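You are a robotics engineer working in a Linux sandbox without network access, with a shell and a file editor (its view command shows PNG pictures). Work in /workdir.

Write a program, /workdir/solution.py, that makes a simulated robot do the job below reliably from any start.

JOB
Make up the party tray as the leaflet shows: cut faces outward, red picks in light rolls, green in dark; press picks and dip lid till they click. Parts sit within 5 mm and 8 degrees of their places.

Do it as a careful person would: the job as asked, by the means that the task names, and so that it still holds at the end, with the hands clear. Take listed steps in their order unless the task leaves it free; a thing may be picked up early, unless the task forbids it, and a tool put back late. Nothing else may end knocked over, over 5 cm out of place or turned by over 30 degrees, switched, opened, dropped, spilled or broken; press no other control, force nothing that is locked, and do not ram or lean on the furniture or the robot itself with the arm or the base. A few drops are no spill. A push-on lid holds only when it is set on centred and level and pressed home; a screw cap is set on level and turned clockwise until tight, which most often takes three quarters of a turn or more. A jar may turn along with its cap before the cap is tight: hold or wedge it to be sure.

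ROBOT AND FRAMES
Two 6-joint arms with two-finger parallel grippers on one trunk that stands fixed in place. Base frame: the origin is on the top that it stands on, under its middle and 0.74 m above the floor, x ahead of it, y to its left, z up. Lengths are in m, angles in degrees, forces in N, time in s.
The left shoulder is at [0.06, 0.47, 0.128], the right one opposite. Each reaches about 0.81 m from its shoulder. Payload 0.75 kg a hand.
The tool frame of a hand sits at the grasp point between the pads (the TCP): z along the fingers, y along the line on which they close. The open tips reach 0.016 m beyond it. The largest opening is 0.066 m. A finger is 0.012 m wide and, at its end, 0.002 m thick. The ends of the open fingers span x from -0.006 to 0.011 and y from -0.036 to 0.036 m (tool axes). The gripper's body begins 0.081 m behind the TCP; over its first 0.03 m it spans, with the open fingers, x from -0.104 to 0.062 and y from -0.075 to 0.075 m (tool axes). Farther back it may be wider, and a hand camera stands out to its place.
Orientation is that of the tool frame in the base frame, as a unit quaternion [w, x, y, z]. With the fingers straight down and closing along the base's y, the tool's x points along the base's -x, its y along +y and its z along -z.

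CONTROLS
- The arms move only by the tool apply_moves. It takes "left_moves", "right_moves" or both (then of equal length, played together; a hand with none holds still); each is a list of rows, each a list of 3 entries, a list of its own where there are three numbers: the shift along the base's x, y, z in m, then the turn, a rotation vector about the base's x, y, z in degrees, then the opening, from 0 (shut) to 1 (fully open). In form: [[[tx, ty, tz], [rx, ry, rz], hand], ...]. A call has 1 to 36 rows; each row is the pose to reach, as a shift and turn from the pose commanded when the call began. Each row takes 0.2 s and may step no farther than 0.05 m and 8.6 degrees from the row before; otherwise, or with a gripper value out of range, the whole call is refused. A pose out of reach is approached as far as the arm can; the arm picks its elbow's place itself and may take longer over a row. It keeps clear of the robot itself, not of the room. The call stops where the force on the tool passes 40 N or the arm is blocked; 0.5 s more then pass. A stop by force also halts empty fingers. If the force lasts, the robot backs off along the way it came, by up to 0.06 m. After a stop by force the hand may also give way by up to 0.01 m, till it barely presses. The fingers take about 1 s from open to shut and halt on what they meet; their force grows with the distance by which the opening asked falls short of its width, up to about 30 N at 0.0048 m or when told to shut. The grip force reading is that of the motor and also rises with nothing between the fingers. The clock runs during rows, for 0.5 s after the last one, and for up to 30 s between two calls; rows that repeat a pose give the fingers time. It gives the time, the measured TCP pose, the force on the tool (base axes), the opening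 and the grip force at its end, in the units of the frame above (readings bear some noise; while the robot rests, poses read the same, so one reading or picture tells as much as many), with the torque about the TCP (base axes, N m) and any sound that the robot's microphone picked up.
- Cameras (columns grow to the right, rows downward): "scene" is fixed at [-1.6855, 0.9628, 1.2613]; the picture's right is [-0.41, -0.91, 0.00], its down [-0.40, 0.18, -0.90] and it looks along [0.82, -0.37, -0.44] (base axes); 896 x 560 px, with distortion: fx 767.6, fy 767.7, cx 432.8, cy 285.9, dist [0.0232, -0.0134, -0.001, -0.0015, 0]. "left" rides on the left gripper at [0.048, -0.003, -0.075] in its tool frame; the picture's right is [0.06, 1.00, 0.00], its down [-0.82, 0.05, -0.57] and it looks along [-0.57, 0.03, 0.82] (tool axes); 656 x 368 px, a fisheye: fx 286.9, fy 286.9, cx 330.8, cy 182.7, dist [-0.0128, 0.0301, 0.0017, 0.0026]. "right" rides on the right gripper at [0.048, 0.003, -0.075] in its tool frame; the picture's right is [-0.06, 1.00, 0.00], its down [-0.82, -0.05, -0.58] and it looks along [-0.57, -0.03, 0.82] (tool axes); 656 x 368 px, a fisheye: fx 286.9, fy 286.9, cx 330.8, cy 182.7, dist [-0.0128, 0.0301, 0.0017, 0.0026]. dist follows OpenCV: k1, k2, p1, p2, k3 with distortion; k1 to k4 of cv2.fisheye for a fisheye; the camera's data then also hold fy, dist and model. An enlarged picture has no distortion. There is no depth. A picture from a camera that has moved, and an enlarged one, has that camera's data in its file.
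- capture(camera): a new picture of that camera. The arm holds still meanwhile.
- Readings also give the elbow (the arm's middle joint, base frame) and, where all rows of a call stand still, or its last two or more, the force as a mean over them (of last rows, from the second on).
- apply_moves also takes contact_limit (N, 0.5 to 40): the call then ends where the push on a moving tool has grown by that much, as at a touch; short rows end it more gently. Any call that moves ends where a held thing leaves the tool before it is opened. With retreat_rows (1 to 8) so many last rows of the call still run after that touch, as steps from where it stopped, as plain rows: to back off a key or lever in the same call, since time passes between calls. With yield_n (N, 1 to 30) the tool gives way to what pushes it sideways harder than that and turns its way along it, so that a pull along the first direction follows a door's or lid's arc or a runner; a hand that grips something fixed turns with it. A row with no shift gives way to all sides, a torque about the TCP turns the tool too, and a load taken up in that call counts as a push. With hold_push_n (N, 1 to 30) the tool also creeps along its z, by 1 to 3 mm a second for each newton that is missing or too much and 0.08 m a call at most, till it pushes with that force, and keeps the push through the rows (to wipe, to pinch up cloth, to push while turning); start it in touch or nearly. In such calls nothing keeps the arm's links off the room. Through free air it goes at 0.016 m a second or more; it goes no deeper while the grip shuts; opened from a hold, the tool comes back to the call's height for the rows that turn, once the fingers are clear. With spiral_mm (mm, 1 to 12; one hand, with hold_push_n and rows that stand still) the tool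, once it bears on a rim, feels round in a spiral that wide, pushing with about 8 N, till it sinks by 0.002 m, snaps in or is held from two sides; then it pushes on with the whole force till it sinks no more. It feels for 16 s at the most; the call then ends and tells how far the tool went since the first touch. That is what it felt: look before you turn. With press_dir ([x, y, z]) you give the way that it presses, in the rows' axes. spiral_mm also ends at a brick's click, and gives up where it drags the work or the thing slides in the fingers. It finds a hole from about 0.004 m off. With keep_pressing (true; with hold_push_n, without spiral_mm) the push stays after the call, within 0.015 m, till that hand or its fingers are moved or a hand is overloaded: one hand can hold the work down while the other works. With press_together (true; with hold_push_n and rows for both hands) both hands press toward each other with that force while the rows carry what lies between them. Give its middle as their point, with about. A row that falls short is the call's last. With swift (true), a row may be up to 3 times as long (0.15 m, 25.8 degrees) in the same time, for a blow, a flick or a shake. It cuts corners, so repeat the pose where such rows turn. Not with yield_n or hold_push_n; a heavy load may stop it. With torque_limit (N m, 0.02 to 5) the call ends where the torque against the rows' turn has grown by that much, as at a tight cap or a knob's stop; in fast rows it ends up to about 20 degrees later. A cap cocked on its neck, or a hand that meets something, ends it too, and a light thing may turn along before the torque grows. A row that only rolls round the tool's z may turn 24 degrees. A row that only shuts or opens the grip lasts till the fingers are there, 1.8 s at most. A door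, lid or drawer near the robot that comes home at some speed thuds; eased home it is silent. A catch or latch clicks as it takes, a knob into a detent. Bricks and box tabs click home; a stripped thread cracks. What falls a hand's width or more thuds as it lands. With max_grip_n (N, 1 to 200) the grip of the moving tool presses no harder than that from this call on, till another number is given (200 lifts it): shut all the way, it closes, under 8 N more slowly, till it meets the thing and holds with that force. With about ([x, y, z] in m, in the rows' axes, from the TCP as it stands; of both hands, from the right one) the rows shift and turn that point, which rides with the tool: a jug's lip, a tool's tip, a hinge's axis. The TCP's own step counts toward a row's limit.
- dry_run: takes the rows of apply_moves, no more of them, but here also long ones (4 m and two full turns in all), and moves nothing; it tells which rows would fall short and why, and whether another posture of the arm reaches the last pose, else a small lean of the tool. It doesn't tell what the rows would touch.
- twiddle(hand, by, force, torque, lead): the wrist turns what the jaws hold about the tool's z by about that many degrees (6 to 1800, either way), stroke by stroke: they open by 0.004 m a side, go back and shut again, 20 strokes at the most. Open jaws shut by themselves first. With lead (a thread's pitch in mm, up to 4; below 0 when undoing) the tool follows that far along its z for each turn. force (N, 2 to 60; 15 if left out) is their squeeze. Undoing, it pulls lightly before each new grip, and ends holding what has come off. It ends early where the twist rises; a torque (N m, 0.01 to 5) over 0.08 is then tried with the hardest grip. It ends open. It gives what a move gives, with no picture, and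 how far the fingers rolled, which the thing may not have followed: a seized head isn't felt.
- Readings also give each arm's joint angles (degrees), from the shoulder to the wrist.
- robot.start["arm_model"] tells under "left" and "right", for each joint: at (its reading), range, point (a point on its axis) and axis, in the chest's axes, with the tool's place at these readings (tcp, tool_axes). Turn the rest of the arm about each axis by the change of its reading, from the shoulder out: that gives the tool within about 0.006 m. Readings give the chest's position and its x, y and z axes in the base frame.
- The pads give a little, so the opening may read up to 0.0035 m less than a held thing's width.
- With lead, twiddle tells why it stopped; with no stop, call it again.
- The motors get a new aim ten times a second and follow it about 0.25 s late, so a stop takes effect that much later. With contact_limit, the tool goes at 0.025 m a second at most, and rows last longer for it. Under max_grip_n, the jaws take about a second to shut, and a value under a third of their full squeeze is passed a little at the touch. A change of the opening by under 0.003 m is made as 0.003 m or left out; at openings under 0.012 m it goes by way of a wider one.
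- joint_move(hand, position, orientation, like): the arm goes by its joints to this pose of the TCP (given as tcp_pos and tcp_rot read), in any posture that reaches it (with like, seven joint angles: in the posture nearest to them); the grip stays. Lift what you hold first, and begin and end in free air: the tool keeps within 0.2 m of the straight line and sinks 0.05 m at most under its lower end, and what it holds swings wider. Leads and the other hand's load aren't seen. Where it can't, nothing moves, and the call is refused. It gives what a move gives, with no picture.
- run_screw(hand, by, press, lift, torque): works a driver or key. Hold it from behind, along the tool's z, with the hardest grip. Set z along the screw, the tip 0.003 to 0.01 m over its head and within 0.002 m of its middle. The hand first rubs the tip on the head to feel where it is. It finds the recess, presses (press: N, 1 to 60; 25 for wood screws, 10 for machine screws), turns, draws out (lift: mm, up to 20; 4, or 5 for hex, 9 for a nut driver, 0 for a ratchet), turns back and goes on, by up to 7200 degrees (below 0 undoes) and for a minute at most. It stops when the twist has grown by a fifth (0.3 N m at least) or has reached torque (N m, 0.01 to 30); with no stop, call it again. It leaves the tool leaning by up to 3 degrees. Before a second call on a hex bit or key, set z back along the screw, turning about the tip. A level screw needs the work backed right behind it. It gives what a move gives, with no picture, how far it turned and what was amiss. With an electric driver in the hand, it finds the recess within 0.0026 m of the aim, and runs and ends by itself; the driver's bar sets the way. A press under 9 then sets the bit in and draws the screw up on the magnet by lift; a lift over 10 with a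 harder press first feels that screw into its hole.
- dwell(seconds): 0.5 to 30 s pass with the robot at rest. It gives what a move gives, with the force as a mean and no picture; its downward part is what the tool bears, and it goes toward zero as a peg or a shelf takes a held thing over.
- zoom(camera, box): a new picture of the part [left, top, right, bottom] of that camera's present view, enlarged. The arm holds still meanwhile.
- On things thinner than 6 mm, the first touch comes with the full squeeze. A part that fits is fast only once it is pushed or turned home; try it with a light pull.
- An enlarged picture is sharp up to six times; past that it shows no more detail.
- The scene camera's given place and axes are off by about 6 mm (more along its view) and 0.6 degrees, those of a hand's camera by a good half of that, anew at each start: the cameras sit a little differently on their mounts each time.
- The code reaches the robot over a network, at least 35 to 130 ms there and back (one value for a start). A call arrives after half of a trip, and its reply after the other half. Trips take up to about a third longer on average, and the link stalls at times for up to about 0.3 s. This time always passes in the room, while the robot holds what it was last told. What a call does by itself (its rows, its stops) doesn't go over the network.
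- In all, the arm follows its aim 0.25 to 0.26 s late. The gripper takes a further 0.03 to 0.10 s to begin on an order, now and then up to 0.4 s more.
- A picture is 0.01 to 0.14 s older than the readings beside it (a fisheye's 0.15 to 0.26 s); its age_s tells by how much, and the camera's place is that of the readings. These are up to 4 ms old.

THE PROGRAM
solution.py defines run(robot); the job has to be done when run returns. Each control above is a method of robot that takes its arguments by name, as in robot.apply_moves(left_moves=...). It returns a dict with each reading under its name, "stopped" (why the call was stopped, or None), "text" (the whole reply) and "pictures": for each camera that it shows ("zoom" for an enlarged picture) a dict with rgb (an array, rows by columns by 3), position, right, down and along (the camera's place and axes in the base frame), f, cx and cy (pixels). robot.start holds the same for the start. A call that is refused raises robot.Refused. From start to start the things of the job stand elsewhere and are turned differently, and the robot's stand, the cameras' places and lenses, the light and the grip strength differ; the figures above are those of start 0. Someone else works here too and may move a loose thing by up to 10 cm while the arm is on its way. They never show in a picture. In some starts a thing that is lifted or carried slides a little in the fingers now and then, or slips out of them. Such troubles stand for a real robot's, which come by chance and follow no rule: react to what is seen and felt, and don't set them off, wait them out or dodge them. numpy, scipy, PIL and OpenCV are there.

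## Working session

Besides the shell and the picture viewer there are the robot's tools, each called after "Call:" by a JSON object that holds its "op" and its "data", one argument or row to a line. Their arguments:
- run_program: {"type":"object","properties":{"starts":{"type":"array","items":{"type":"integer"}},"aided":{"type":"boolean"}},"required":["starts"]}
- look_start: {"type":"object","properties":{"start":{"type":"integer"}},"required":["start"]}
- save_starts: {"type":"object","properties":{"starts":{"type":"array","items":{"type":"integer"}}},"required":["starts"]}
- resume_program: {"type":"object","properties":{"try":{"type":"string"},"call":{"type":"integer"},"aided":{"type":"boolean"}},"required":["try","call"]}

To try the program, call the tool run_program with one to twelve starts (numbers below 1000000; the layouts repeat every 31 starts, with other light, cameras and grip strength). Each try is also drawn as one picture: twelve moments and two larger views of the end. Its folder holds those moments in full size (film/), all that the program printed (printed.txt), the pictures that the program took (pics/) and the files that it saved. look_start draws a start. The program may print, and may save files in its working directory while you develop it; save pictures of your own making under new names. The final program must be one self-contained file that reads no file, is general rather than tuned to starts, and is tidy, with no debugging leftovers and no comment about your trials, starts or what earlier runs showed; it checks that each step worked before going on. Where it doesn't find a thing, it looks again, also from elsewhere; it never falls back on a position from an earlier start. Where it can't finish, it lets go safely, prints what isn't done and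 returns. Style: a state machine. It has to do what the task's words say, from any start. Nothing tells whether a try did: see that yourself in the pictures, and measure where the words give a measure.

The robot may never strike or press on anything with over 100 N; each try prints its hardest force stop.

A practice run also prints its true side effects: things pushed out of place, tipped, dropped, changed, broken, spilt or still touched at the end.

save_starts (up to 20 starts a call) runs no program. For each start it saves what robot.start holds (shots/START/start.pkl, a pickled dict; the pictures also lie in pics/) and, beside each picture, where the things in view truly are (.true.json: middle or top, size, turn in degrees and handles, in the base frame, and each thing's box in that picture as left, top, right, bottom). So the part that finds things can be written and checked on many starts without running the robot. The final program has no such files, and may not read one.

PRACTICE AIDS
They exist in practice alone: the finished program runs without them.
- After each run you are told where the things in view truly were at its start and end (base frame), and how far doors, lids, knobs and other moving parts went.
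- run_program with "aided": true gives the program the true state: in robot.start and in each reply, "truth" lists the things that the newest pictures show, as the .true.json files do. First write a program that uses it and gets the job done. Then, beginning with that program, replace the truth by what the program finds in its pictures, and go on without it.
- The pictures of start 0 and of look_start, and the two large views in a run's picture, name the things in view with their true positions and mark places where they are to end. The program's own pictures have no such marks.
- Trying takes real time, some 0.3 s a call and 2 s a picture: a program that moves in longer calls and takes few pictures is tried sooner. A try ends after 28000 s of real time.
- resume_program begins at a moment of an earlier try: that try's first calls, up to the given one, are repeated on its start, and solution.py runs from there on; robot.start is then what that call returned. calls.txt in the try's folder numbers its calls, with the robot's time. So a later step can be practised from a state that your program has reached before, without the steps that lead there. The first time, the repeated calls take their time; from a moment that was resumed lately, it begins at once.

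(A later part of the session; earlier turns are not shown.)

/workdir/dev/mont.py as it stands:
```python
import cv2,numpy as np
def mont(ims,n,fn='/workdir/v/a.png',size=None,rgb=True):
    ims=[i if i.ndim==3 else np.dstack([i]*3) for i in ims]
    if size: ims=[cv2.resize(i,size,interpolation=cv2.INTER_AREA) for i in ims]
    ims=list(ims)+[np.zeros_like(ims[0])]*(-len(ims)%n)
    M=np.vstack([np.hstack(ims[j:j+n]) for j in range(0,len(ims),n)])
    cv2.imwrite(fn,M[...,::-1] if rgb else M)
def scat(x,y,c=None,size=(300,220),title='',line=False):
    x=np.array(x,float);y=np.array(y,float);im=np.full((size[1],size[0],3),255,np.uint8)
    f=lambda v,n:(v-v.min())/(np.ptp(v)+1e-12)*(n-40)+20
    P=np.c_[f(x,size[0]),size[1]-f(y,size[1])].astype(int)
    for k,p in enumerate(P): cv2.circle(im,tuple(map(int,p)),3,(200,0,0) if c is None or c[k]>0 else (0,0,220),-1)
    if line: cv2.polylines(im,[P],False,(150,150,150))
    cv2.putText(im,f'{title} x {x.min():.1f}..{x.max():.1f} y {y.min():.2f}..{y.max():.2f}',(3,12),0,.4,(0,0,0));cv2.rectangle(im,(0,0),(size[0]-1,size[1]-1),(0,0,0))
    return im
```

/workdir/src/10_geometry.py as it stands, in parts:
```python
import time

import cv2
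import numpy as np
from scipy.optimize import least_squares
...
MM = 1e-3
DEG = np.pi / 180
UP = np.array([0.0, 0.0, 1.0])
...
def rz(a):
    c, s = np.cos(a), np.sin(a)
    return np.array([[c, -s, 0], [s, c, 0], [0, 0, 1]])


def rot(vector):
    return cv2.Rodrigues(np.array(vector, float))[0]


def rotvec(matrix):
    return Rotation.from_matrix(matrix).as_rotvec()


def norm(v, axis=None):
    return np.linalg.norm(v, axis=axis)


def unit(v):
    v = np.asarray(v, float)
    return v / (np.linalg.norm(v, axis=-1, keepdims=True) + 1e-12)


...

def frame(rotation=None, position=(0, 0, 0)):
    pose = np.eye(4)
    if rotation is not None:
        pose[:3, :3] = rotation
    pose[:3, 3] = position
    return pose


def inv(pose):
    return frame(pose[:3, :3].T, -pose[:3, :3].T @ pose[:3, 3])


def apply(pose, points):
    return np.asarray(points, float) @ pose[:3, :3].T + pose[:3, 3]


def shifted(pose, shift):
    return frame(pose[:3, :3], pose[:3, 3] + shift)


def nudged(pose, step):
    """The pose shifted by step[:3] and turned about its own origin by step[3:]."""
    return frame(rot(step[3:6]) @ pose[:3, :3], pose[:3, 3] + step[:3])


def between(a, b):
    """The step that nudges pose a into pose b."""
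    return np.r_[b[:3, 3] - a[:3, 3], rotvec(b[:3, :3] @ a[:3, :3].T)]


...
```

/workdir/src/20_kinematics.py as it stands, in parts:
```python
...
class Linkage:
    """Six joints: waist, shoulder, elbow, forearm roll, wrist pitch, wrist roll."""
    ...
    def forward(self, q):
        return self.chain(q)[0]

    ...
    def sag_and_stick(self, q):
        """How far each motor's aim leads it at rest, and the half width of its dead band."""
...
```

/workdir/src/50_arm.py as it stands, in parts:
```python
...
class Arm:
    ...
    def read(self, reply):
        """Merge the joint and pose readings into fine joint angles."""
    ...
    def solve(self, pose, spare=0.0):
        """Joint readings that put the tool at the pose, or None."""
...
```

View /workdir/v/a.png

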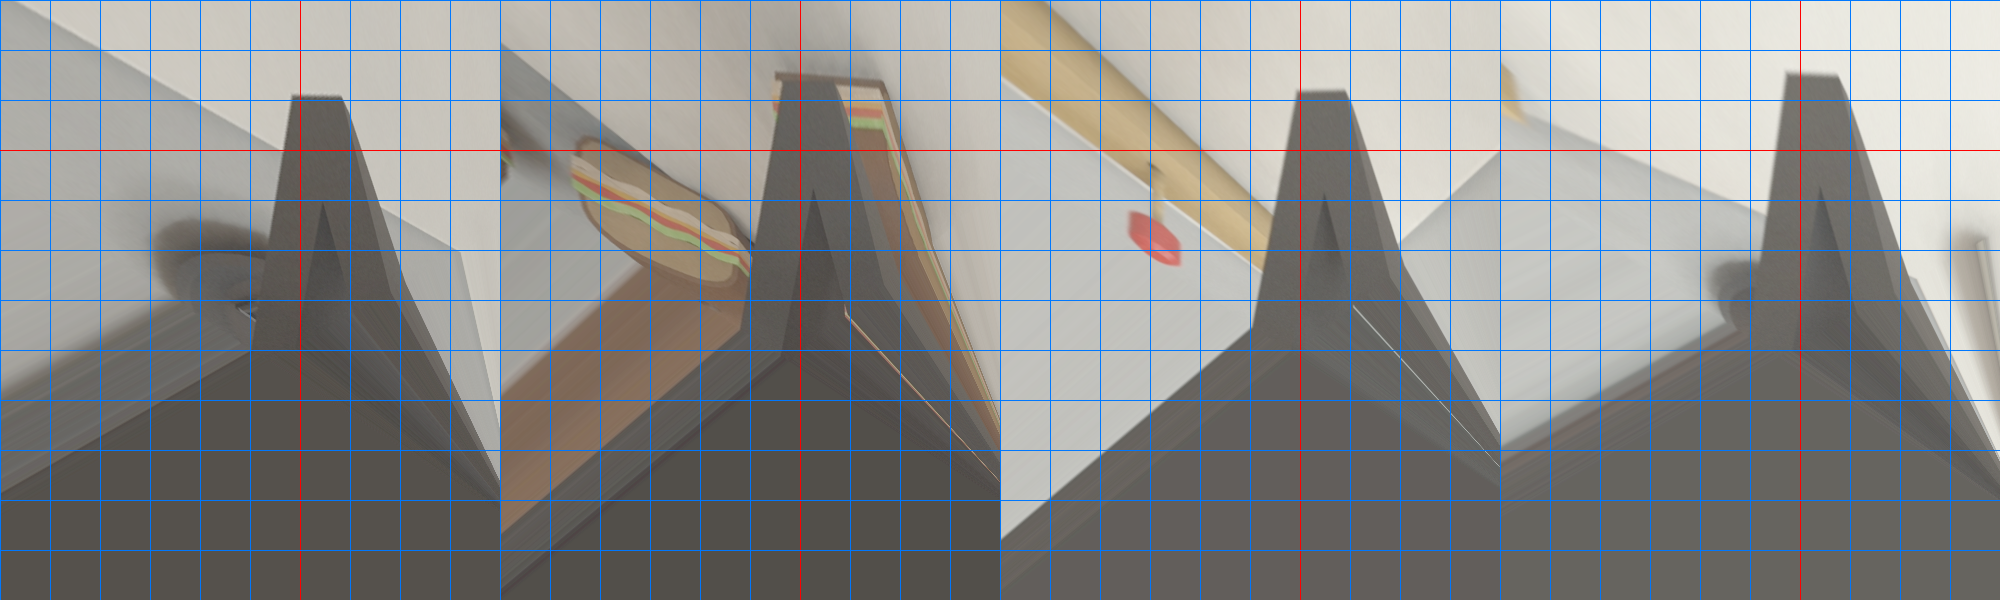

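View /workdir/v/b.png

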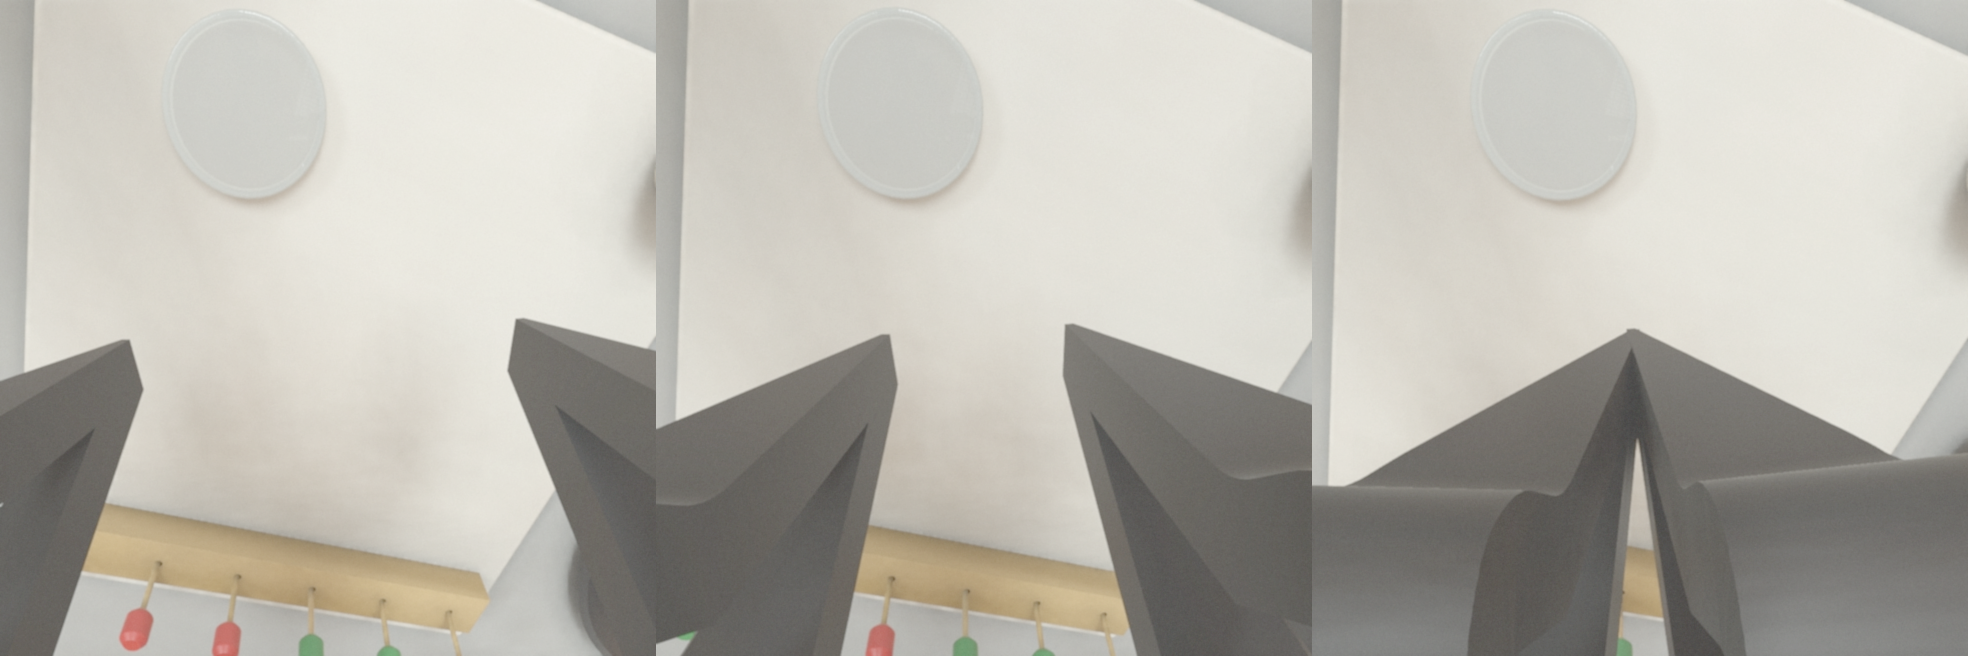

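```bash
cd /workdir && python3 - <<'E'
s=open('src/10_geometry.py').read()
s=s.replace("import time\n\nimport cv2","import time\nfrom functools import cached_property\n\nimport cv2")
s=s.rstrip()+'''


def circle(radius, height=0.0, count=48):
    """Points on a level circle, and the outward direction at each."""
    turn = np.arange(count) * 2 * np.pi / count
    outward = np.c_[np.cos(turn), np.sin(turn), np.zeros(count)]
    return outward * radius + UP * height, outward


'''
open('src/10_geometry.py','w').write(s)
E
cat > src/30_picture.py <<'E'
# ---------------------------------------------------------------- pictures

def camera_pose(data):
    axes = np.array([data["right"], data["down"], data["along"]], float).T
    return frame(rot(rotvec(axes)), data["position"])


def finger_points(points, width, side):
    """Points of a finger, given in mm from its pad, in the tool frame."""
    return (np.array(points, float) * MM + [0, width / 2, 0]) * [1, side, 1]


class Picture:
    """An undistorted picture from a hand camera, with the hand's state when it was taken."""

    FINGER = (((-3, 0, 15), (8, 0, 15), (8, 2, 15), (-3, 2, 15), (-13, 1, -45), (19, 3, -25), (17, 24, -25)),
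              ((19, 3, -25), (19, 50, -25), (-13, 1, -45), (25, 3, -50), (25, 50, -50), (-16, 1, -70)))

    def __init__(self, data, tool, mount, q, width):
        self.rgb = np.ascontiguousarray(data["rgb"])
        self.f, self.centre = data["f"], np.array([data["cx"], data["cy"]])
        self.tool, self.mount, self.q, self.width = tool, mount, q, width

    @property
    def camera(self):
        return self.tool @ self.mount

    @property
    def eye(self):
        return self.camera[:3, 3]

    def project(self, points):
        camera = self.camera
        seen = (np.asarray(points) - camera[:3, 3]) @ camera[:3, :3]
        return np.clip(seen[..., :2] / np.maximum(seen[..., 2:], 1e-3) * self.f + self.centre, -9000, 9000)

    def rays(self, pixels):
        flat = (np.asarray(pixels, float) - self.centre) / self.f
        return unit(np.concatenate([flat, np.ones_like(flat[..., :1])], -1) @ self.camera[:3, :3].T)

    def on_plane(self, pixels, height):
        rays = self.rays(pixels)
        return self.eye + rays * (height - self.eye[2]) / np.minimum(rays[..., 2:], -1e-3)

    def scale(self, point):
        """Pixels to a metre at that point."""
        return self.f / max((point - self.eye) @ self.camera[:3, 2], 0.02)

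    @staticmethod
    def sample(image, pixels):
        grid = np.asarray(pixels, np.float32)
        flat = grid.reshape(-1, grid.shape[-2], 2)
        values = cv2.remap(image, flat[..., 0], flat[..., 1], cv2.INTER_LINEAR, borderValue=0)
        return values.reshape(grid.shape[:-1] + image.shape[2:])

    def outline(self, points):
        """Mask of the convex hull of the points."""
        mask = np.zeros(self.rgb.shape[:2], np.uint8)
        hull = cv2.convexHull(self.project(points).astype(np.float32))
        return cv2.fillConvexPoly(mask, np.round(hull * 8).astype(np.int32), 1, shift=3)

    @cached_property
    def smooth(self):
        return cv2.GaussianBlur(self.rgb.astype(np.float32), (0, 0), 0.7)

    @cached_property
    def grey(self):
        return self.smooth.mean(2)

    @cached_property
    def log(self):
        return np.log(self.grey + 8)

    @cached_property
    def clear(self):
        """Mask of what the fingers leave in view."""
        hidden = sum(self.outline(apply(self.tool, finger_points(part, self.width, side)))
                     for part in self.FINGER for side in (-1, 1))
        hidden[[0, -1]] = hidden[:, [0, -1]] = 1
        grow = 2 * int(self.f / 90) + 1
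        return (cv2.dilate(hidden, np.ones((grow, grow), np.uint8)) == 0).astype(np.uint8)

    def normals(self, points, along, outward):
        """Pixels of points on edges, and the edges' normals in the picture."""
        pixels = self.project(points)
        tangent = self.project(points + 1e-4 * along) - pixels
        normals = unit(tangent[:, ::-1] * [1, -1])
        facing = ((self.project(points + 1e-4 * outward) - pixels) * normals).sum(1)
        return pixels, normals * np.where(facing < 0, -1, 1)[:, None]

    def edges(self, image, points, pixels, normals, reach, sign, faint, mask=None):
        """Seek the steepest step of the image along each normal.

        Each row of the result holds point, pixel found, normal and weight (0 where there is no step).
        Points that the mask hides are left out.
        """
        mask = self.clear if mask is None else mask
        keep = self.sample(mask, pixels) > 0 if len(pixels) else []
        if not np.any(keep):
            return np.zeros((0, 8))
        points, pixels, normals = points[keep], pixels[keep], normals[keep]
        pitch = max(0.5, reach / 30)
        steps = np.arange(-reach - 2 * pitch, reach + 2.01 * pitch, pitch)
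        lines = pixels[:, None] + steps[:, None] * normals[:, None]
        profile = self.sample(image, lines)
        slope = (profile[:, 2:] - profile[:, :-2]) / np.sqrt(2 * pitch)
        slope = norm(slope, axis=2) if slope.ndim == 3 else slope * sign if sign else np.abs(slope)
        slope = slope * self.sample(mask, lines[:, 1:-1])
        best = (slope * (1 - 0.3 * (steps[1:-1] / reach) ** 2))[:, 1:-1].argmax(1) + 1
        before, peak, after = (slope[np.arange(len(best)), best + k] for k in (-1, 0, 1))
        offset = steps[best + 1] + pitch * np.clip((before - after) / 2 / np.minimum(before - 2 * peak + after, -1e-9), -1, 1)
        weight = np.where(peak > faint, np.minimum(1, peak / faint / 3), 0)
        return np.c_[points, pixels + offset[:, None] * normals, normals, weight]


class Fit:
    """A pose moved until a shape's edges lie on the edges found in the pictures.

    match(pose, picture, reach) gives the edges; spread says how far the pose may be from the
    guess (shift, then turn); share is the part of the visible edges that ended up on the shape.
    """

    def __init__(self, match, guess, pictures, reaches, spread, grain=0.5):
        pose, prior = guess, np.diag(1 / np.array(spread, float) ** 2)
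        for reach in reaches:
            found = [(picture, match(pose, picture, reach * picture.f / 380)) for picture in pictures]
            found = [(picture, apply(inv(pose), rows[:, :3]), rows[:, 3:5], rows[:, 5:7], rows[:, 7])
                     for picture, rows in found]
            weight = np.concatenate([item[4] for item in found])
            tolerance = max(grain, reach / 6)
            for _ in range(5):
                misfit, slopes = self.linearised(pose, found)
                trust = weight / (1 + (misfit / tolerance) ** 2) / (3 * tolerance) ** 2
                gradient = slopes.T @ (trust * misfit) + prior @ between(guess, pose)
                pose = nudged(pose, -np.linalg.solve(slopes.T @ (slopes * trust[:, None]) + prior, gradient))
        self.pose = pose
        self.count = int(np.sum((weight > 0) & (np.abs(misfit) < 2 * grain)))
        self.share = self.count / max(len(weight), 1)

    @staticmethod
    def linearised(pose, found):
        misfits, slopes = [], []
        for picture, points, pixels, normals, _ in found:
            points, camera = apply(pose, points), picture.camera
            flat = (picture.project(points) - picture.centre) / picture.f
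            depth = np.maximum((points - camera[:3, 3]) @ camera[:3, 2], 1e-3)
            pull = np.c_[normals, -(normals * flat).sum(1)] @ camera[:3, :3].T * (picture.f / depth)[:, None]
            misfits.append(((flat * picture.f + picture.centre - pixels) * normals).sum(1))
            slopes.append(np.c_[pull, np.cross(points - pose[:3, 3], pull)])
        return np.concatenate(misfits), np.vstack(slopes)


E
cat > src/40_platter.py <<'E'
# ----------------------------------------------------------------- platter

class Platter:
    """The platter; its x axis points to the far pocket, and pocket k lies at k * 60 degrees."""

    RADIUS, FLOOR, POCKET = 0.146, 0.0035, 0.088

    def __init__(self):
        self.pose = None
        self.rims = [circle(radius, height, 96) for radius, height in ((0.146, 0.0145), (0.1408, 0.016), (0.128, 0.0035))]
        walls = [(points, outward * side) for side, (points, outward) in
                 ((-1, circle(0.0215, 0.0095)), (1, circle(0.0258, 0.0103)))]
        along = np.linspace(-0.021, 0.021, 7)[:, None]
        for pocket in range(6):
            for quarter in range(4):
                out, side = rz(pocket * np.pi / 3 + quarter * np.pi / 2).T[:2]
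                for facing, span in zip((-1, 1), (0.0283, 0.0318) if quarter % 2 else (0.027, 0.0306)):
                    middle = rz(pocket * np.pi / 3) @ [self.POCKET, 0, 0.0074] + span * out
                    walls.append((middle + along * side, np.tile(facing * out, (7, 1))))
        self.walls = tuple(np.vstack(part) for part in zip(*walls))

    def pocket(self, index):
        return self.pose @ frame(rz(index * np.pi / 3)) @ frame(position=[self.POCKET, 0, self.FLOOR])

    def match(self, pose, picture, reach, mask=None):
        """The outer rim against the table and, once that is near, the edges within."""
        parts = [(self.rims[0], picture.grey, 1, 10, -9, 0.9)]
        if reach < picture.f / 60:
            parts += [(self.rims[1], picture.log, 0, 0.04, -9, 9), (self.rims[2], picture.log, 0, 0.04, -9, 0.8),
                      (self.walls, picture.log, -1, 0.04, 0.2, 9)]
        rows = []
        for (points, outward), image, sign, faint, least, most in parts:
            points, outward = apply(pose, points), outward @ pose[:3, :3].T
            facing = ((picture.eye - points) * outward).sum(1) / (picture.eye - points)[:, 2]
            points, outward = (part[(facing > least) & (facing < most)] for part in (points, outward))
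            pixels, normals = picture.normals(points, np.cross(pose[:3, 2], outward), outward)
            rows.append(picture.edges(image, points, pixels, normals, reach, sign, faint, mask))
        return np.vstack(rows)

    def spot(self, picture, near):
        """The middle of the dark disc that lies within 0.15 m of a point."""
        shifts = np.stack(np.meshgrid(*[np.arange(-0.15, 0.15, 0.005)] * 2, [0]), -1).reshape(-1, 1, 3) + near * [1, 1, 0]
        inside, outside = (picture.project(shifts + circle(self.RADIUS + d, 0.014)[0]) for d in (-0.012, 0.012))
        clear = picture.sample(picture.clear, inside) * picture.sample(picture.clear, outside)
        step = np.clip(picture.sample(picture.log, outside) - picture.sample(picture.log, inside), -0.7, 0.7)
        return shifts[(step * clear).sum(1).argmax(), 0]

    def find(self, picture, guess, spread, mask=None):
        """Fit the platter from a rough guess: first its rim, then its turn, then all its edges."""
        def match(pose, picture, reach):
            return self.match(pose, picture, reach, mask)

        rim = Fit(match, frame(guess[:3, :3], self.spot(picture, guess[:3, 3])), [picture], (25, 12, 7), spread).pose
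        turned = [rim @ frame(rz(turn)) for turn in np.arange(-28, 30, 4) * DEG]
        best = max((Fit(match, pose, [picture], (5,), spread, 0.6) for pose in turned), key=lambda fit: fit.count)
        return Fit(match, best.pose, [picture], (5, 3, 2, 1.5), spread, 0.4)


E
cat > dev/lib.py <<'E'
import glob,pickle,sys,os
for _f in sorted(glob.glob('/workdir/src/[0-9]*.py')): exec(compile(open(_f).read(),_f,'exec'))
sys.path.insert(0,'/workdir/dev');sys.path.insert(0,'/workdir')
from mont import mont,scat
np.set_printoptions(suppress=True,linewidth=190,precision=3)
def mmdeg(e): return np.r_[e[:3]/MM,e[3:]/DEG].round(1)
def load(run):
    g=sorted(glob.glob(f'/workdir/runs/{run}*'))[-1]
    return pickle.load(open(g+'/log.pkl','rb'))
def pic(l):
    d=dict(l['pic'])
    if isinstance(d['rgb'],bytes): d['rgb']=cv2.imdecode(np.frombuffer(d['rgb'],np.uint8),1)
    return Picture(d,l['camera']@inv(l['mount']),l['mount'],l['q'],l['width'])
def gam(im,g=.7): return (255*(im/255.)**g).astype(np.uint8)
def dots(im,uv,col=(255,0,0),r=1):
    for u in uv: cv2.circle(im,(int(u[0]*8),int(u[1]*8)),int(r*8),col,-1,cv2.LINE_AA,3)
    return im
def contour(im,mask,col=(0,255,0)):
    cv2.drawContours(im,cv2.findContours(mask.astype(np.uint8),cv2.RETR_LIST,cv2.CHAIN_APPROX_NONE)[0],-1,col,1);return im
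E
cd dev; cat > t1.py <<'E'
exec(open('/workdir/dev/lib.py').read())
LOG,st=load('010')
pl=Platter();out=[];ims=[]
t=time.time()
for l in LOG:
    if l['tag']!='cal': continue
    p=pic(l);f=pl.find(p,frame(None,[.37,-.02,0]),[.05]*3+[.1,.1,.2])
    print(l['side'],f.count,round(f.share,2),mmdeg(between(frame(rz(4*DEG),[.373,.026,0]),f.pose)))
    out.append(dict(side=l['side'],q=l['q'],slack=l['slack'],rel=inv(p.camera)@f.pose,share=f.share))
print(time.time()-t)
pickle.dump(out,open('c10.pkl','wb'))
ims=[contour(gam(pic(l).rgb),pic(l).clear) for l in LOG if l['tag']=='fing']
mont(ims,4,size=(480,480))
E
python3 t1.py
```

```text
left 279 0.91 [ -4.2 -19.9   4.5  -3.4  -0.4  -0.7]
left 329 0.9 [ -7.2 -23.    4.   -3.4   0.1  -1.4]
left 343 0.85 [ -8.4 -22.8   9.5  -3.5  -0.   -0.9]
left 332 0.89 [ -2.6 -18.7  15.1  -3.5  -0.7   0. ]
left 333 0.94 [  2.4 -20.4   9.3  -3.5  -1.1  -0.1]
left 318 0.85 [  3.7 -18.1  17.1  -3.5  -1.2   0.6]
left 309 0.91 [ -9.1 -20.7   2.3  -3.3   0.5  -1.6]
left 248 0.72 [ 10.7 -14.3   9.6  -2.8  -1.9   1.7]
left 183 0.44 [  3.6 -21.2   9.   -5.8   0.6  -2.9]
left 284 0.9 [ -2.  -16.7  12.6  -3.4  -0.7   0.2]
left 323 0.89 [ -6.9 -20.    7.6  -3.6  -0.1  -0.7]
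left 96 0.22 [ 17.7 -30.4  10.   -0.7   1.5  -8.7]
left 279 0.81 [ -1.3 -22.4   8.5  -3.4  -0.6  -0.3]
left 312 0.72 [  6.  -18.3  14.8  -3.2  -1.6   0.6]
left 74 0.17 [ 20.3 -34.3  13.2   2.4   1.3   0. ]
left 196 0.85 [ -4.2 -18.4   8.9  -3.3  -0.9  -0. ]
right 98 0.29 [16.5  8.7  6.3 -1.3 -2.4  0.1]
right 274 0.86 [11.7  4.7 -0.2 -0.8 -4.  -2.3]
right 279 0.81 [17.   3.1  1.5 -0.9 -3.8 -3.4]
right 212 0.83 [ 9.3  0.1 -2.8 -1.7 -3.1 -1.8]
right 323 0.89 [13.  -0.4 -5.2 -2.1 -3.7 -2.3]
right 294 0.88 [ 9.4 -4.8 -8.7 -2.8 -2.8 -2.1]
right 147 0.34 [20.2  3.5  3.2 -1.6 -1.7 -0.2]
right 354 0.85 [11.4 -4.7 -7.7 -2.2 -3.  -2. ]
right 228 0.85 [12.1  3.1  2.4 -0.8 -4.  -2.6]
right 322 0.88 [10.1 -3.4 -6.8 -2.  -2.8 -2.1]
right 285 0.86 [13.6  0.4 -1.7 -1.6 -3.6 -2.6]
right 340 0.83 [14.   5.3  6.9 -0.2 -4.  -2.1]
right 302 0.85 [14.2  2.4  0.9 -1.1 -4.  -1.8]
right 133 0.34 [18.3  4.2  2.8 -2.7 -1.3 -2.8]
right 270 0.81 [12.6  1.2 -7.2 -1.9 -2.5 -3.4]
right 313 0.83 [13.9  9.1  7.5  0.3 -4.2 -1.3]
2.6705634593963623
```

View /workdir/v/a.png

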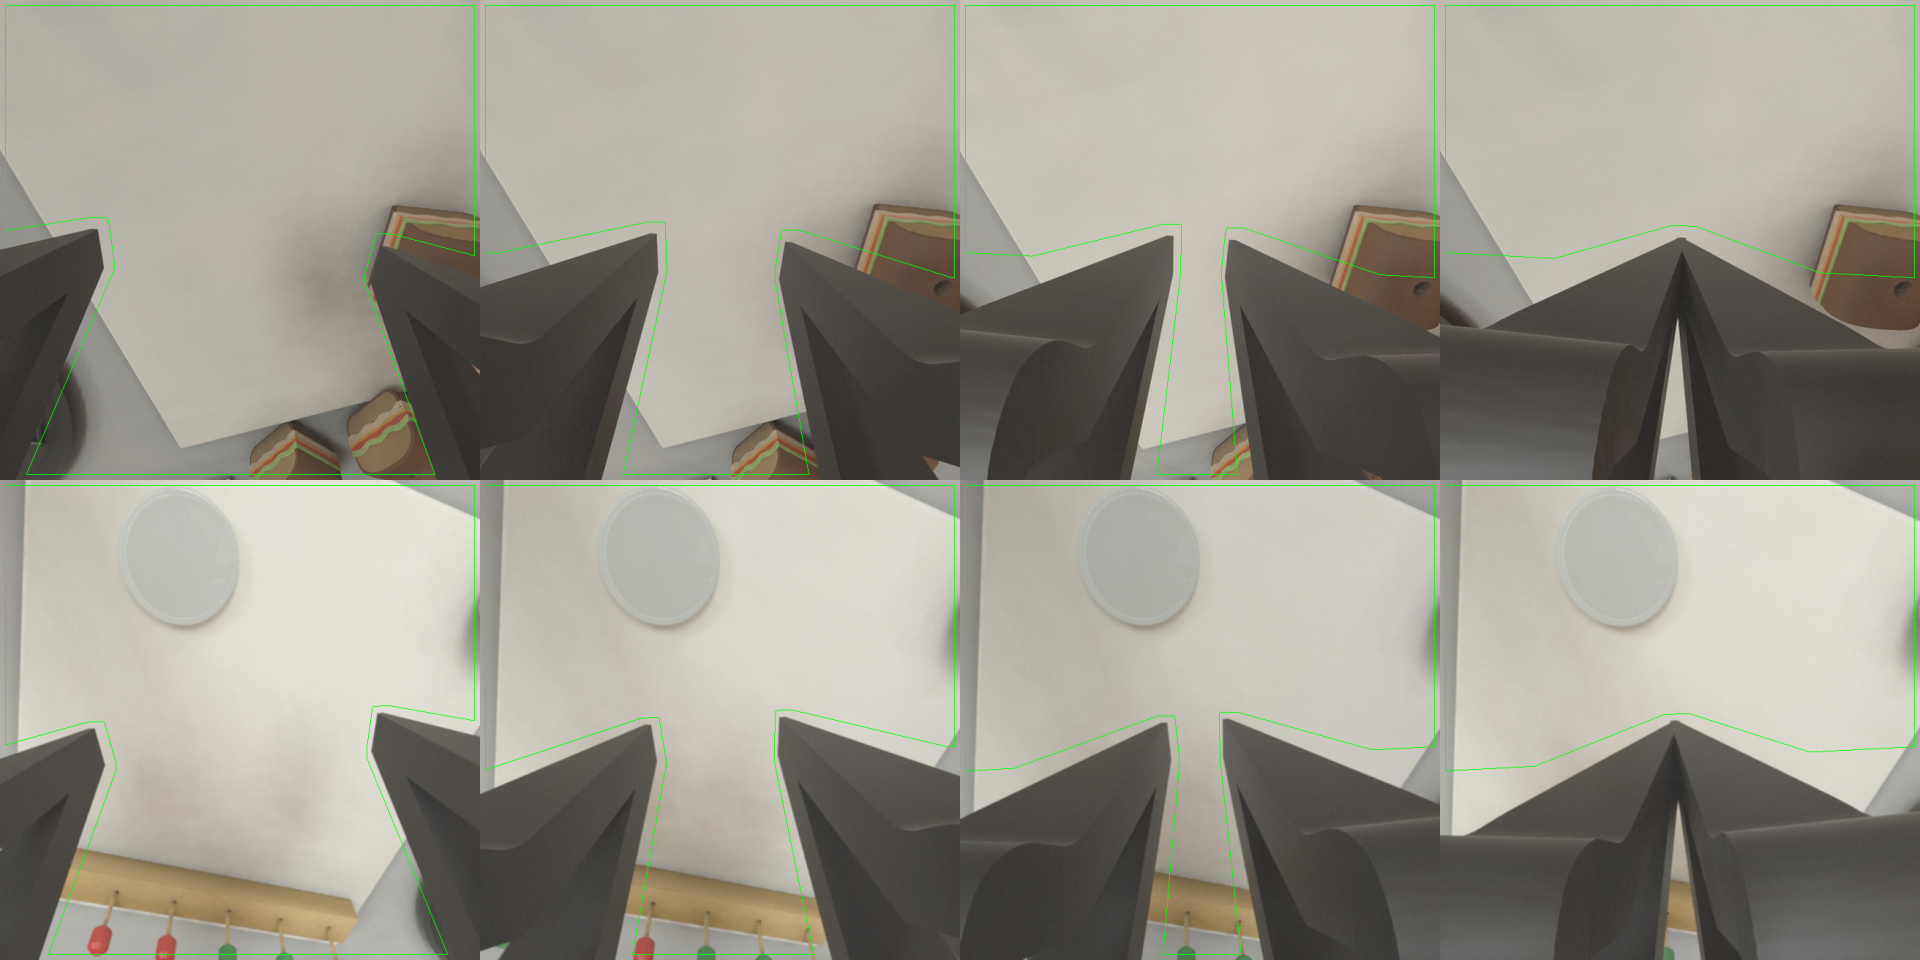

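```bash
cd /workdir && python3 - <<'E'
s=open('src/40_platter.py').read()
a=s.index("    def match(");b=s.index("    def spot(")
s=s[:a]+'''    def match(self, pose, picture, reach, mask=None, depth=4):
        """Edges found for the outer rim, its crest, the edge of the floor and the pocket walls."""
        parts = ((self.rims[0], picture.grey, 1, 10, -9, 0.9), (self.rims[1], picture.log, 0, 0.04, -9, 9),
                 (self.rims[2], picture.log, 0, 0.04, -9, 0.8), (self.walls, picture.log, -1, 0.04, 0.2, 9))
        rows = []
        for (points, outward), image, sign, faint, least, most in parts[:depth]:
            points, outward = apply(pose, points), outward @ pose[:3, :3].T
            facing = ((picture.eye - points) * outward).sum(1) / (picture.eye - points)[:, 2]
            points, outward = (part[(facing > least) & (facing < most)] for part in (points, outward))
            pixels, normals = picture.normals(points, np.cross(pose[:3, 2], outward), outward)
            rows.append(picture.edges(image, points, pixels, normals, reach, sign, faint, mask))
        return np.vstack(rows)

'''+s[b:s.index("    def find(")]+'''    def find(self, picture, guess, spread, mask=None):
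        """Fit the platter from a rough guess: first its rim, then its turn, then all its edges."""
        rim, whole = (partial(self.match, mask=mask, depth=depth) for depth in (1, 4))
        start = frame(guess[:3, :3], self.spot(picture, guess[:3, 3]))
        start = Fit(rim, start, [picture], (25, 15, 8, 4, 3), spread).pose
        turned = [start @ frame(rz(turn)) for turn in np.arange(-28, 30, 4) * DEG]
        turned = sorted((Fit(whole, pose, [picture], (6, 4), spread, 0.6) for pose in turned), key=lambda fit: -fit.count)
        fits = [Fit(whole, fit.pose, [picture], (6, 5, 4, 3, 2, 1.5), spread, 0.4) for fit in turned[:3]]
        return max(fits, key=lambda fit: fit.count)


'''
open('src/40_platter.py','w').write(s)
s=open('src/10_geometry.py').read()
s=s.replace("import cached_property","import cached_property, partial")
open('src/10_geometry.py','w').write(s)
E
cd dev; python3 - <<'E'
import pickle
L=pickle.load(open('../runs/007_start1/log.pkl','rb'));print(type(L),L[0].keys(),L[0]['pic'].keys(),L[-1].keys())
E
cat > t1.py <<'E'
exec(open('/workdir/dev/lib.py').read())
LOG,st=load('010')
pl=Platter();out=[];ims=[]
t=time.time()
for l in LOG:
    if l['tag']!='cal': continue
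    p=pic(l);f=pl.find(p,frame(None,[.37,-.02,0]),[.05]*3+[.1,.1,.2])
    out.append(dict(side=l['side'],q=l['q'],slack=l['slack'],rel=inv(p.camera)@f.pose,share=f.share))
print(time.time()-t,np.round([o['share'] for o in out],2))
pickle.dump(out,open('c10.pkl','wb'))
E
python3 t1.py; cat cal2.py
```

```text
<class 'list'> dict_keys(['tag', 'side', 'cam', 'pic', 'read', 'r']) dict_keys(['position', 'right', 'down', 'along', 'f', 'cx', 'cy', 'age_s', 'rgb']) dict_keys(['tag', 'truth'])
4.711597919464111 [0.91 0.9  0.85 0.89 0.95 0.86 0.91 0.72 0.88 0.9  0.89 0.29 0.81 0.74 0.19 0.86 0.83 0.87 0.81 0.84 0.9  0.88 0.84 0.86 0.84 0.88 0.86 0.83 0.85 0.83 0.81 0.83]
exec(open('/workdir/dev/cal.py').read().split("for run in")[0])
from mont import scat
ims=[];row=0
for run in('007_start3','007_start1'):
  for side in('left','right'):
    A=[d for d in D if d['run']==run and d['l']['side']==side]
    for k,d in enumerate(A): d['sg']=np.sign(qread(side,d['l']['read'])-qread(side,A[k-1]['l']['read']))*(k>0)
    S=[d for d in A if d['st'][0]>150 and d['st'][4]<.7 and d['st'][1]<.7]
    X0=np.mean([np.linalg.inv(pread(side,d['l']['read']))@camT(d['l']['pic']) for d in S],0);X0[:3,:3]=rv(vr(X0[:3,:3]))
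    Q=[ik(side,camT(d['l']['pic'])@np.linalg.inv(X0)) for d in S];G=[grav(side,q) for q in Q]
    def errs(x,m):
        E=[]
        for d,q,g in zip(S,Q,G):
            dq=x[:6]+(x[12:18]*d['sg'] if m&1 else 0)+(x[18:24]*np.tanh(g/.02) if m&2 else 0)+(x[24:30]*(q-np.mean(Q,0)) if m&4 else 0)
            C=fk(side,q+dq)@T(rv(x[9:12]),x[6:9])@X0
            Ct=d['O']@d['C'];tg=d['O'][:3,3]
            e=C@np.linalg.inv(Ct);E.append(np.r_[(e[:3,:3]@tg+e[:3,3]-tg)*1e3,np.degrees(vr(e[:3,:3]))])
        return np.array(E)
    pr=np.r_[[.1]*6,[.005]*3,[.01]*3,[.02]*18]
    for m in(1,2,4,7,0):
        x=least_squares(lambda x:np.r_[(errs(x,m)/[.5,.5,.5,.2,.2,.2]).ravel(),x/pr],np.zeros(30),loss='soft_l1',x_scale=pr).x
        print(run[-1],side[0],len(S),m,'mad',(1.48*np.median(abs(errs(x,m)),0)).round(2),'cam',(x[6:9]*1e3).round(1),*[np.degrees(x[12+6*k:18+6*k]).round(2) for k in range(3) if m>>k&1])
    X=T(rv(x[9:12]),x[6:9])@X0
    dq=np.degrees([ik(side,d['O']@d['C']@np.linalg.inv(X))-q for d,q in zip(S,Q)])
    ims+=[scat(np.degrees(Q)[:,j],dq[:,j],[d["sg"][j] for d in S],title=f"j{j+1}") for j in range(6)]
    row+=1
mont(ims,6)
```

```bash
cd /workdir/dev; cat > cal3.py <<'E'
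exec(open('/workdir/dev/lib.py').read())
LOG,st=load('010');D=[d for d in pickle.load(open('c10.pkl','rb')) if d['share']>.6]
K={s:Linkage(st,s) for s in('left','right')};M0={l['side']:l['mount'] for l in LOG if 'mount' in l}
ims=[]
for side in K:
    S=[d for d in D if d['side']==side];k=K[side];G=[k.load(d['q']) for d in S];qm=np.mean([d['q'] for d in S],0)
    def errs(x,m):
        E=[];O=frame(rz(4*DEG+x[14]),[.373+x[12],.026+x[13],0])
        for d,g in zip(S,G):
            q=d['q'];dq=x[:6]+(x[15:21]*g if m&1 else 0)+(x[21:27]*d['slack']/k.sag_and_stick(q)[1] if m&2 else 0)+(x[27:33]*(q-qm) if m&4 else 0)+(x[33:39]*np.tanh(g/.03) if m&8 else 0)
            E.append(between(O,k.forward(q+dq)@nudged(M0[side],x[6:12])@d['rel']))
        return np.array(E)
    pr=np.r_[[.07]*6,[.004]*3,[.007]*3,.0004,.0004,.005,np.array([1e-3,.2,.5,2,2,2])*DEG,[.005]*6,[.02]*6,[.005]*6]
    for m in(0,2,4,8,3,5,9,15,1):
        x=least_squares(lambda x:np.r_[(errs(x,m)/np.repeat([.0005,.15*DEG],3)).ravel(),x/pr],np.zeros(39),loss='soft_l1',x_scale=pr).x
        e=errs(x,m).std(0)
        print(side[0],m,'sd',np.r_[e[:3]*1e3,e[3:]/DEG].round(2),'off',(x[:6]/DEG).round(1),'cam',mmdeg(x[6:12]),*[(x[15+6*j:21+6*j]/DEG).round(2) for j in range(4) if m>>j&1])
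    print((errs(x,1)*np.repeat([1e3,1/DEG],3)).round(1).T)
E
python3 cal3.py
```

```text
l 0 sd [0.19 0.13 0.26 0.05 0.09 0.1 ] off [ 0.6  0.4 -0.3  1.3  3.3 -0.1] cam [ 1.   0.1  3.8 -0.2  0.1 -0. ]
l 2 sd [0.19 0.16 0.24 0.06 0.1  0.09] off [ 0.6  0.5 -0.5  1.2  3.3 -0. ] cam [ 1.   0.1  4.  -0.2  0.1 -0. ] [ 0.01 -0.01  0.02  0.02 -0.01  0.03]
l 4 sd [0.25 0.24 0.21 0.09 0.11 0.09] off [ 0.3  1.4 -1.2  1.3  3.  -0. ] cam [ 0.8  0.1 -0.  -0.1  0.1 -0. ] [-0.64 -0.35  0.35  0.41  0.47  0.08]
l 8 sd [0.16 0.13 0.3  0.06 0.09 0.1 ] off [ 0.6  0.4 -0.3  1.2  3.2 -0. ] cam [ 1.   0.1  3.5 -0.2  0.1 -0. ] [-0.    0.   -0.   -0.03 -0.02 -0.03]
l 3 sd [0.21 0.24 0.28 0.08 0.1  0.11] off [ 0.4  1.4 -1.5  1.2  3.3  0. ] cam [ 1.   0.1  2.8 -0.1  0.1 -0. ] [-0.   -0.07  0.12 -0.51 -0.24  0.46] [-0.02  0.02  0.04 -0.02 -0.    0.01]
l 5 sd [0.22 0.24 0.21 0.09 0.11 0.09] off [ 0.3  1.5 -1.1  1.3  3.  -0. ] cam [ 0.8  0.1  0.  -0.1  0.1 -0. ] [-0.   -0.   -0.05  0.41  0.22  1.06] [-0.68 -0.34  0.36  0.68  0.55  0.06]
l 9 sd [0.19 0.22 0.3  0.09 0.1  0.11] off [ 0.4  1.4 -1.8  1.2  3.5  0.1] cam [ 1.   0.1  3.5 -0.1  0.1 -0. ] [-0.   -0.06  0.18 -0.33  0.16  0.2 ] [ 0.    0.01 -0.01 -0.03 -0.11  0.05]
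l 15 sd [0.21 0.21 0.16 0.09 0.11 0.1 ] off [ 0.3  1.6 -0.9  1.2  3.1  0. ] cam [ 0.9  0.2  0.3 -0.1  0.1 -0. ] [-0.   -0.02 -0.14 -0.04  0.25  0.36] [-0.    0.    0.04 -0.    0.02 -0.03] [-0.69 -0.19  0.41  0.22  0.53  0.08] [ 0.    0.01 -0.   -0.03 -0.08  0.09]
l 1 sd [0.22 0.24 0.29 0.08 0.11 0.1 ] off [ 0.4  1.3 -1.5  1.2  3.4  0. ] cam [ 0.9  0.   3.4 -0.1  0.1 -0. ] [-0.   -0.06  0.14 -0.38  0.04  0.54]
[[-0.5 -0.1 -0.4  0.1  0.1  0.2 -0.1 -0.   0.3  0.1 -0.2 -0.2  0.2 -0.2]
 [ 0.4  0.1 -0.3  0.1  0.1 -0.   0.1  0.5 -0.3 -0.1  0.   0.2  0.2 -0.3]
 [-0.6  0.2  0.1 -0.1 -0.5 -0.   0.2  0.4 -0.1 -0.1 -0.2 -0.3  0.3  0.2]
 [-0.  -0.1  0.1  0.1 -0.1 -0.  -0.  -0.2  0.   0.  -0.   0.1 -0.1 -0.1]
 [-0.1 -0.1 -0.   0.   0.   0.1 -0.1 -0.1 -0.   0.  -0.   0.   0.  -0.4]
 [ 0.  -0.  -0.1 -0.1 -0.1  0.   0.   0.  -0.   0.1  0.   0.   0.   0.3]]
r 0 sd [0.37 0.28 0.52 0.11 0.08 0.07] off [-1.7 -0.2 -0.2  3.7  1.8 -2. ] cam [ 0.4 -0.9  2.5 -0.6 -0.  -0. ]
r 2 sd [0.38 0.27 0.5  0.09 0.07 0.06] off [-1.8 -0.1 -0.4  3.8  1.9 -2. ] cam [ 0.4 -0.7  2.6 -0.6 -0.1 -0. ] [-0.01 -0.    0.04 -0.02  0.01  0.02]
r 4 sd [0.31 0.32 0.49 0.08 0.06 0.06] off [-1.8 -0.1 -0.5  3.8  2.  -2. ] cam [ 0.5 -0.6  2.8 -0.6 -0.1 -0. ] [-0.16  0.4   0.47 -0.16  0.26  0.02]
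r 8 sd [0.37 0.27 0.52 0.11 0.07 0.07] off [-1.8 -0.2 -0.2  3.8  1.8 -2. ] cam [ 0.4 -0.9  2.6 -0.6 -0.  -0. ] [ 0.   -0.   -0.    0.01  0.01 -0.  ]
r 3 sd [0.33 0.3  0.5  0.09 0.06 0.06] off [-1.8 -0.3 -0.5  3.8  2.  -2. ] cam [ 0.4 -0.6  2.9 -0.6 -0.  -0. ] [ 0.    0.02  0.04  0.1  -0.48 -0.38] [-0.01 -0.01  0.04 -0.01 -0.    0.02]
r 5 sd [0.28 0.35 0.5  0.07 0.06 0.06] off [-1.8 -0.5  0.1  3.8  2.1 -2.1] cam [ 0.6 -0.6  2.7 -0.6 -0.  -0. ] [-0.    0.06 -0.15 -0.29 -0.35 -0.44] [-0.15  0.03  0.38 -0.34  0.07  0.04]
r 9 sd [0.33 0.32 0.54 0.1  0.07 0.06] off [-1.8 -0.1 -1.   3.8  2.  -2. ] cam [ 0.4 -0.8  3.  -0.6 -0.1 -0. ] [-0.   -0.02  0.2   0.16 -0.43 -0.2 ] [-0.   -0.   -0.01 -0.01  0.01  0.  ]
r 15 sd [0.27 0.35 0.47 0.07 0.06 0.06] off [-1.8 -0.4  0.2  3.8  2.  -2. ] cam [ 0.6 -0.6  2.8 -0.6 -0.  -0. ] [ 0.    0.04 -0.17 -0.24 -0.38 -0.24] [ 0.   -0.02  0.02  0.01  0.    0.02] [-0.1   0.22  0.33 -0.33  0.08  0.05] [ 0.   -0.    0.   -0.01  0.01 -0.06]
r 1 sd [0.33 0.31 0.54 0.1  0.07 0.06] off [-1.8 -0.1 -1.   3.8  2.  -2. ] cam [ 0.4 -0.8  3.  -0.6 -0.  -0. ] [ 0.   -0.02  0.2   0.1  -0.43 -0.17]
[[ 0.3  0.1 -0.3  0.1  0.4  0.1 -0.5  0.9  0.1  0.1  0.1 -0.2 -0.3 -0.  -0.2 -0.4]
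 [-0.9 -0.   0.4  0.2 -0.1  0.1 -0.2 -0.1 -0.3  0.3  0.4 -0.2  0.3 -0.1  0.1  0. ]
 [-0.5  0.4  0.1  0.1  0.4  0.6 -0.9  0.3 -0.3  0.4  0.2 -0.6  0.1 -0.5  1.1 -0.8]
 [-0.  -0.2 -0.1  0.1  0.  -0.  -0.1 -0.1 -0.1 -0.1  0.   0.   0.1 -0.1 -0.3 -0.1]
 [-0.  -0.1 -0.2 -0.1 -0.1 -0.  -0.   0.  -0.1  0.1 -0.1 -0.2 -0.1 -0.1  0.  -0. ]
 [-0.  -0.   0.  -0.1 -0.1 -0.1 -0.  -0.1 -0.  -0.  -0.   0.2  0.   0.1  0.1  0. ]]
```

```bash
cd /workdir/dev
cat > t1.py <<'E'
exec(open('/workdir/dev/lib.py').read())
LOG,st=load('010')
F=[l for l in LOG if l['tag']=='fing']
dm={'left':np.r_[np.array([1,.1,3.8])*MM,np.array([-.2,.1,0])*DEG],'right':np.r_[np.array([.4,-.9,2.5])*MM,np.array([-.6,0,0])*DEG]}
P_=[pic(l) for l in F]
for p in P_: p.tool=np.eye(4);p.clear=np.ones((656,656),np.uint8);p.clear[[0,-1]]=0;p.clear[:,[0,-1]]=0
def model(x):
    A=[x[0],0,x[1]];B=[x[2],0,x[3]];C=[x[4],x[5],-25];A2=[x[0],x[6],x[1]];D=[x[7],x[8],-15]
    return np.array([C,B,A,A2,D],float)
x=np.r_[8.6,16,-1.5,16,-8,1,1.5,14,16,np.zeros(6)]
def geo(x,k):
    l=F[k];p=P_[k];e=x[9:12] if l['side']=='left' else x[12:15]
    p.mount=shifted(nudged(l['mount'],dm[l['side']]),e*MM);m=model(x);X=[];T=[];O=[]
    for s in(-1,1):
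        V=finger_points(m,l['width'],s);cen=finger_points([[4,4,0]],l['width'],s)[0]
        for i in(0,1,3):
            if l['width']<.005 and i<2: continue
            t=np.linspace(.12,.88,12)[:,None];X.append(V[i]+(V[i+1]-V[i])*t);T.append(np.tile(unit(V[i+1]-V[i]),(12,1)))
            O.append(np.tile([[-.3,-s,0],[0,-s,.5],0,[1,0,1]][i],(12,1)))
    return p,np.vstack(X),np.vstack(T),np.vstack(O)
for reach in(25,15,8,4,2,2):
    R=[]
    for k in range(8):
        p,X,T,O=geo(x,k);uv,n=p.normals(X,T,O);r=p.edges(p.grey,np.c_[np.arange(len(X)),X[:,1:]],uv,n,reach,1,10);R.append(r[r[:,7]>0])
    def res(x):
        return np.concatenate([((geo(x,k)[0].project(geo(x,k)[1][r[:,0].astype(int)])-r[:,3:5])*r[:,5:7]).sum(1) for k,r in enumerate(R)]+[x[9:]/.1])
    o=least_squares(res,x,loss='soft_l1',f_scale=max(.3,reach/8));x=o.x;print(x.round(2),np.median(abs(o.fun)).round(2))
ims=[]
for k in range(8):
    p,X,T,O=geo(x,k);ims.append(dots(gam(p.rgb),p.project(X),r=1.5))
mont(ims,4,size=(480,480))
E
python3 t1.py
```

```text
[  9.16  16.49  -1.41  16.73 -14.46   3.41  -0.28  16.33  12.03   0.11   0.2   -0.25  -0.11   0.59   0.28] 0.51
[  9.13  16.52  -1.42  16.63 -15.82   3.93  -0.32  16.02  12.47   0.13   0.19  -0.28  -0.13   0.6    0.28] 0.55
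[  9.16  16.55  -1.48  16.59 -15.5    3.88  -0.4   16.06  12.35   0.14   0.18  -0.28  -0.14   0.6    0.28] 0.51
[  9.18  16.61  -1.51  16.51 -15.45   3.87  -0.48  16.09  12.3    0.14   0.18  -0.26  -0.14   0.6    0.26] 0.47
[  9.17  16.65  -1.52  16.48 -15.44   3.87  -0.48  16.11  12.22   0.13   0.17  -0.24  -0.13   0.6    0.24] 0.45
[  9.16  16.64  -1.55  16.48 -15.33   3.85  -0.45  16.1   12.25   0.13   0.17  -0.24  -0.13   0.6    0.24] 0.45
```

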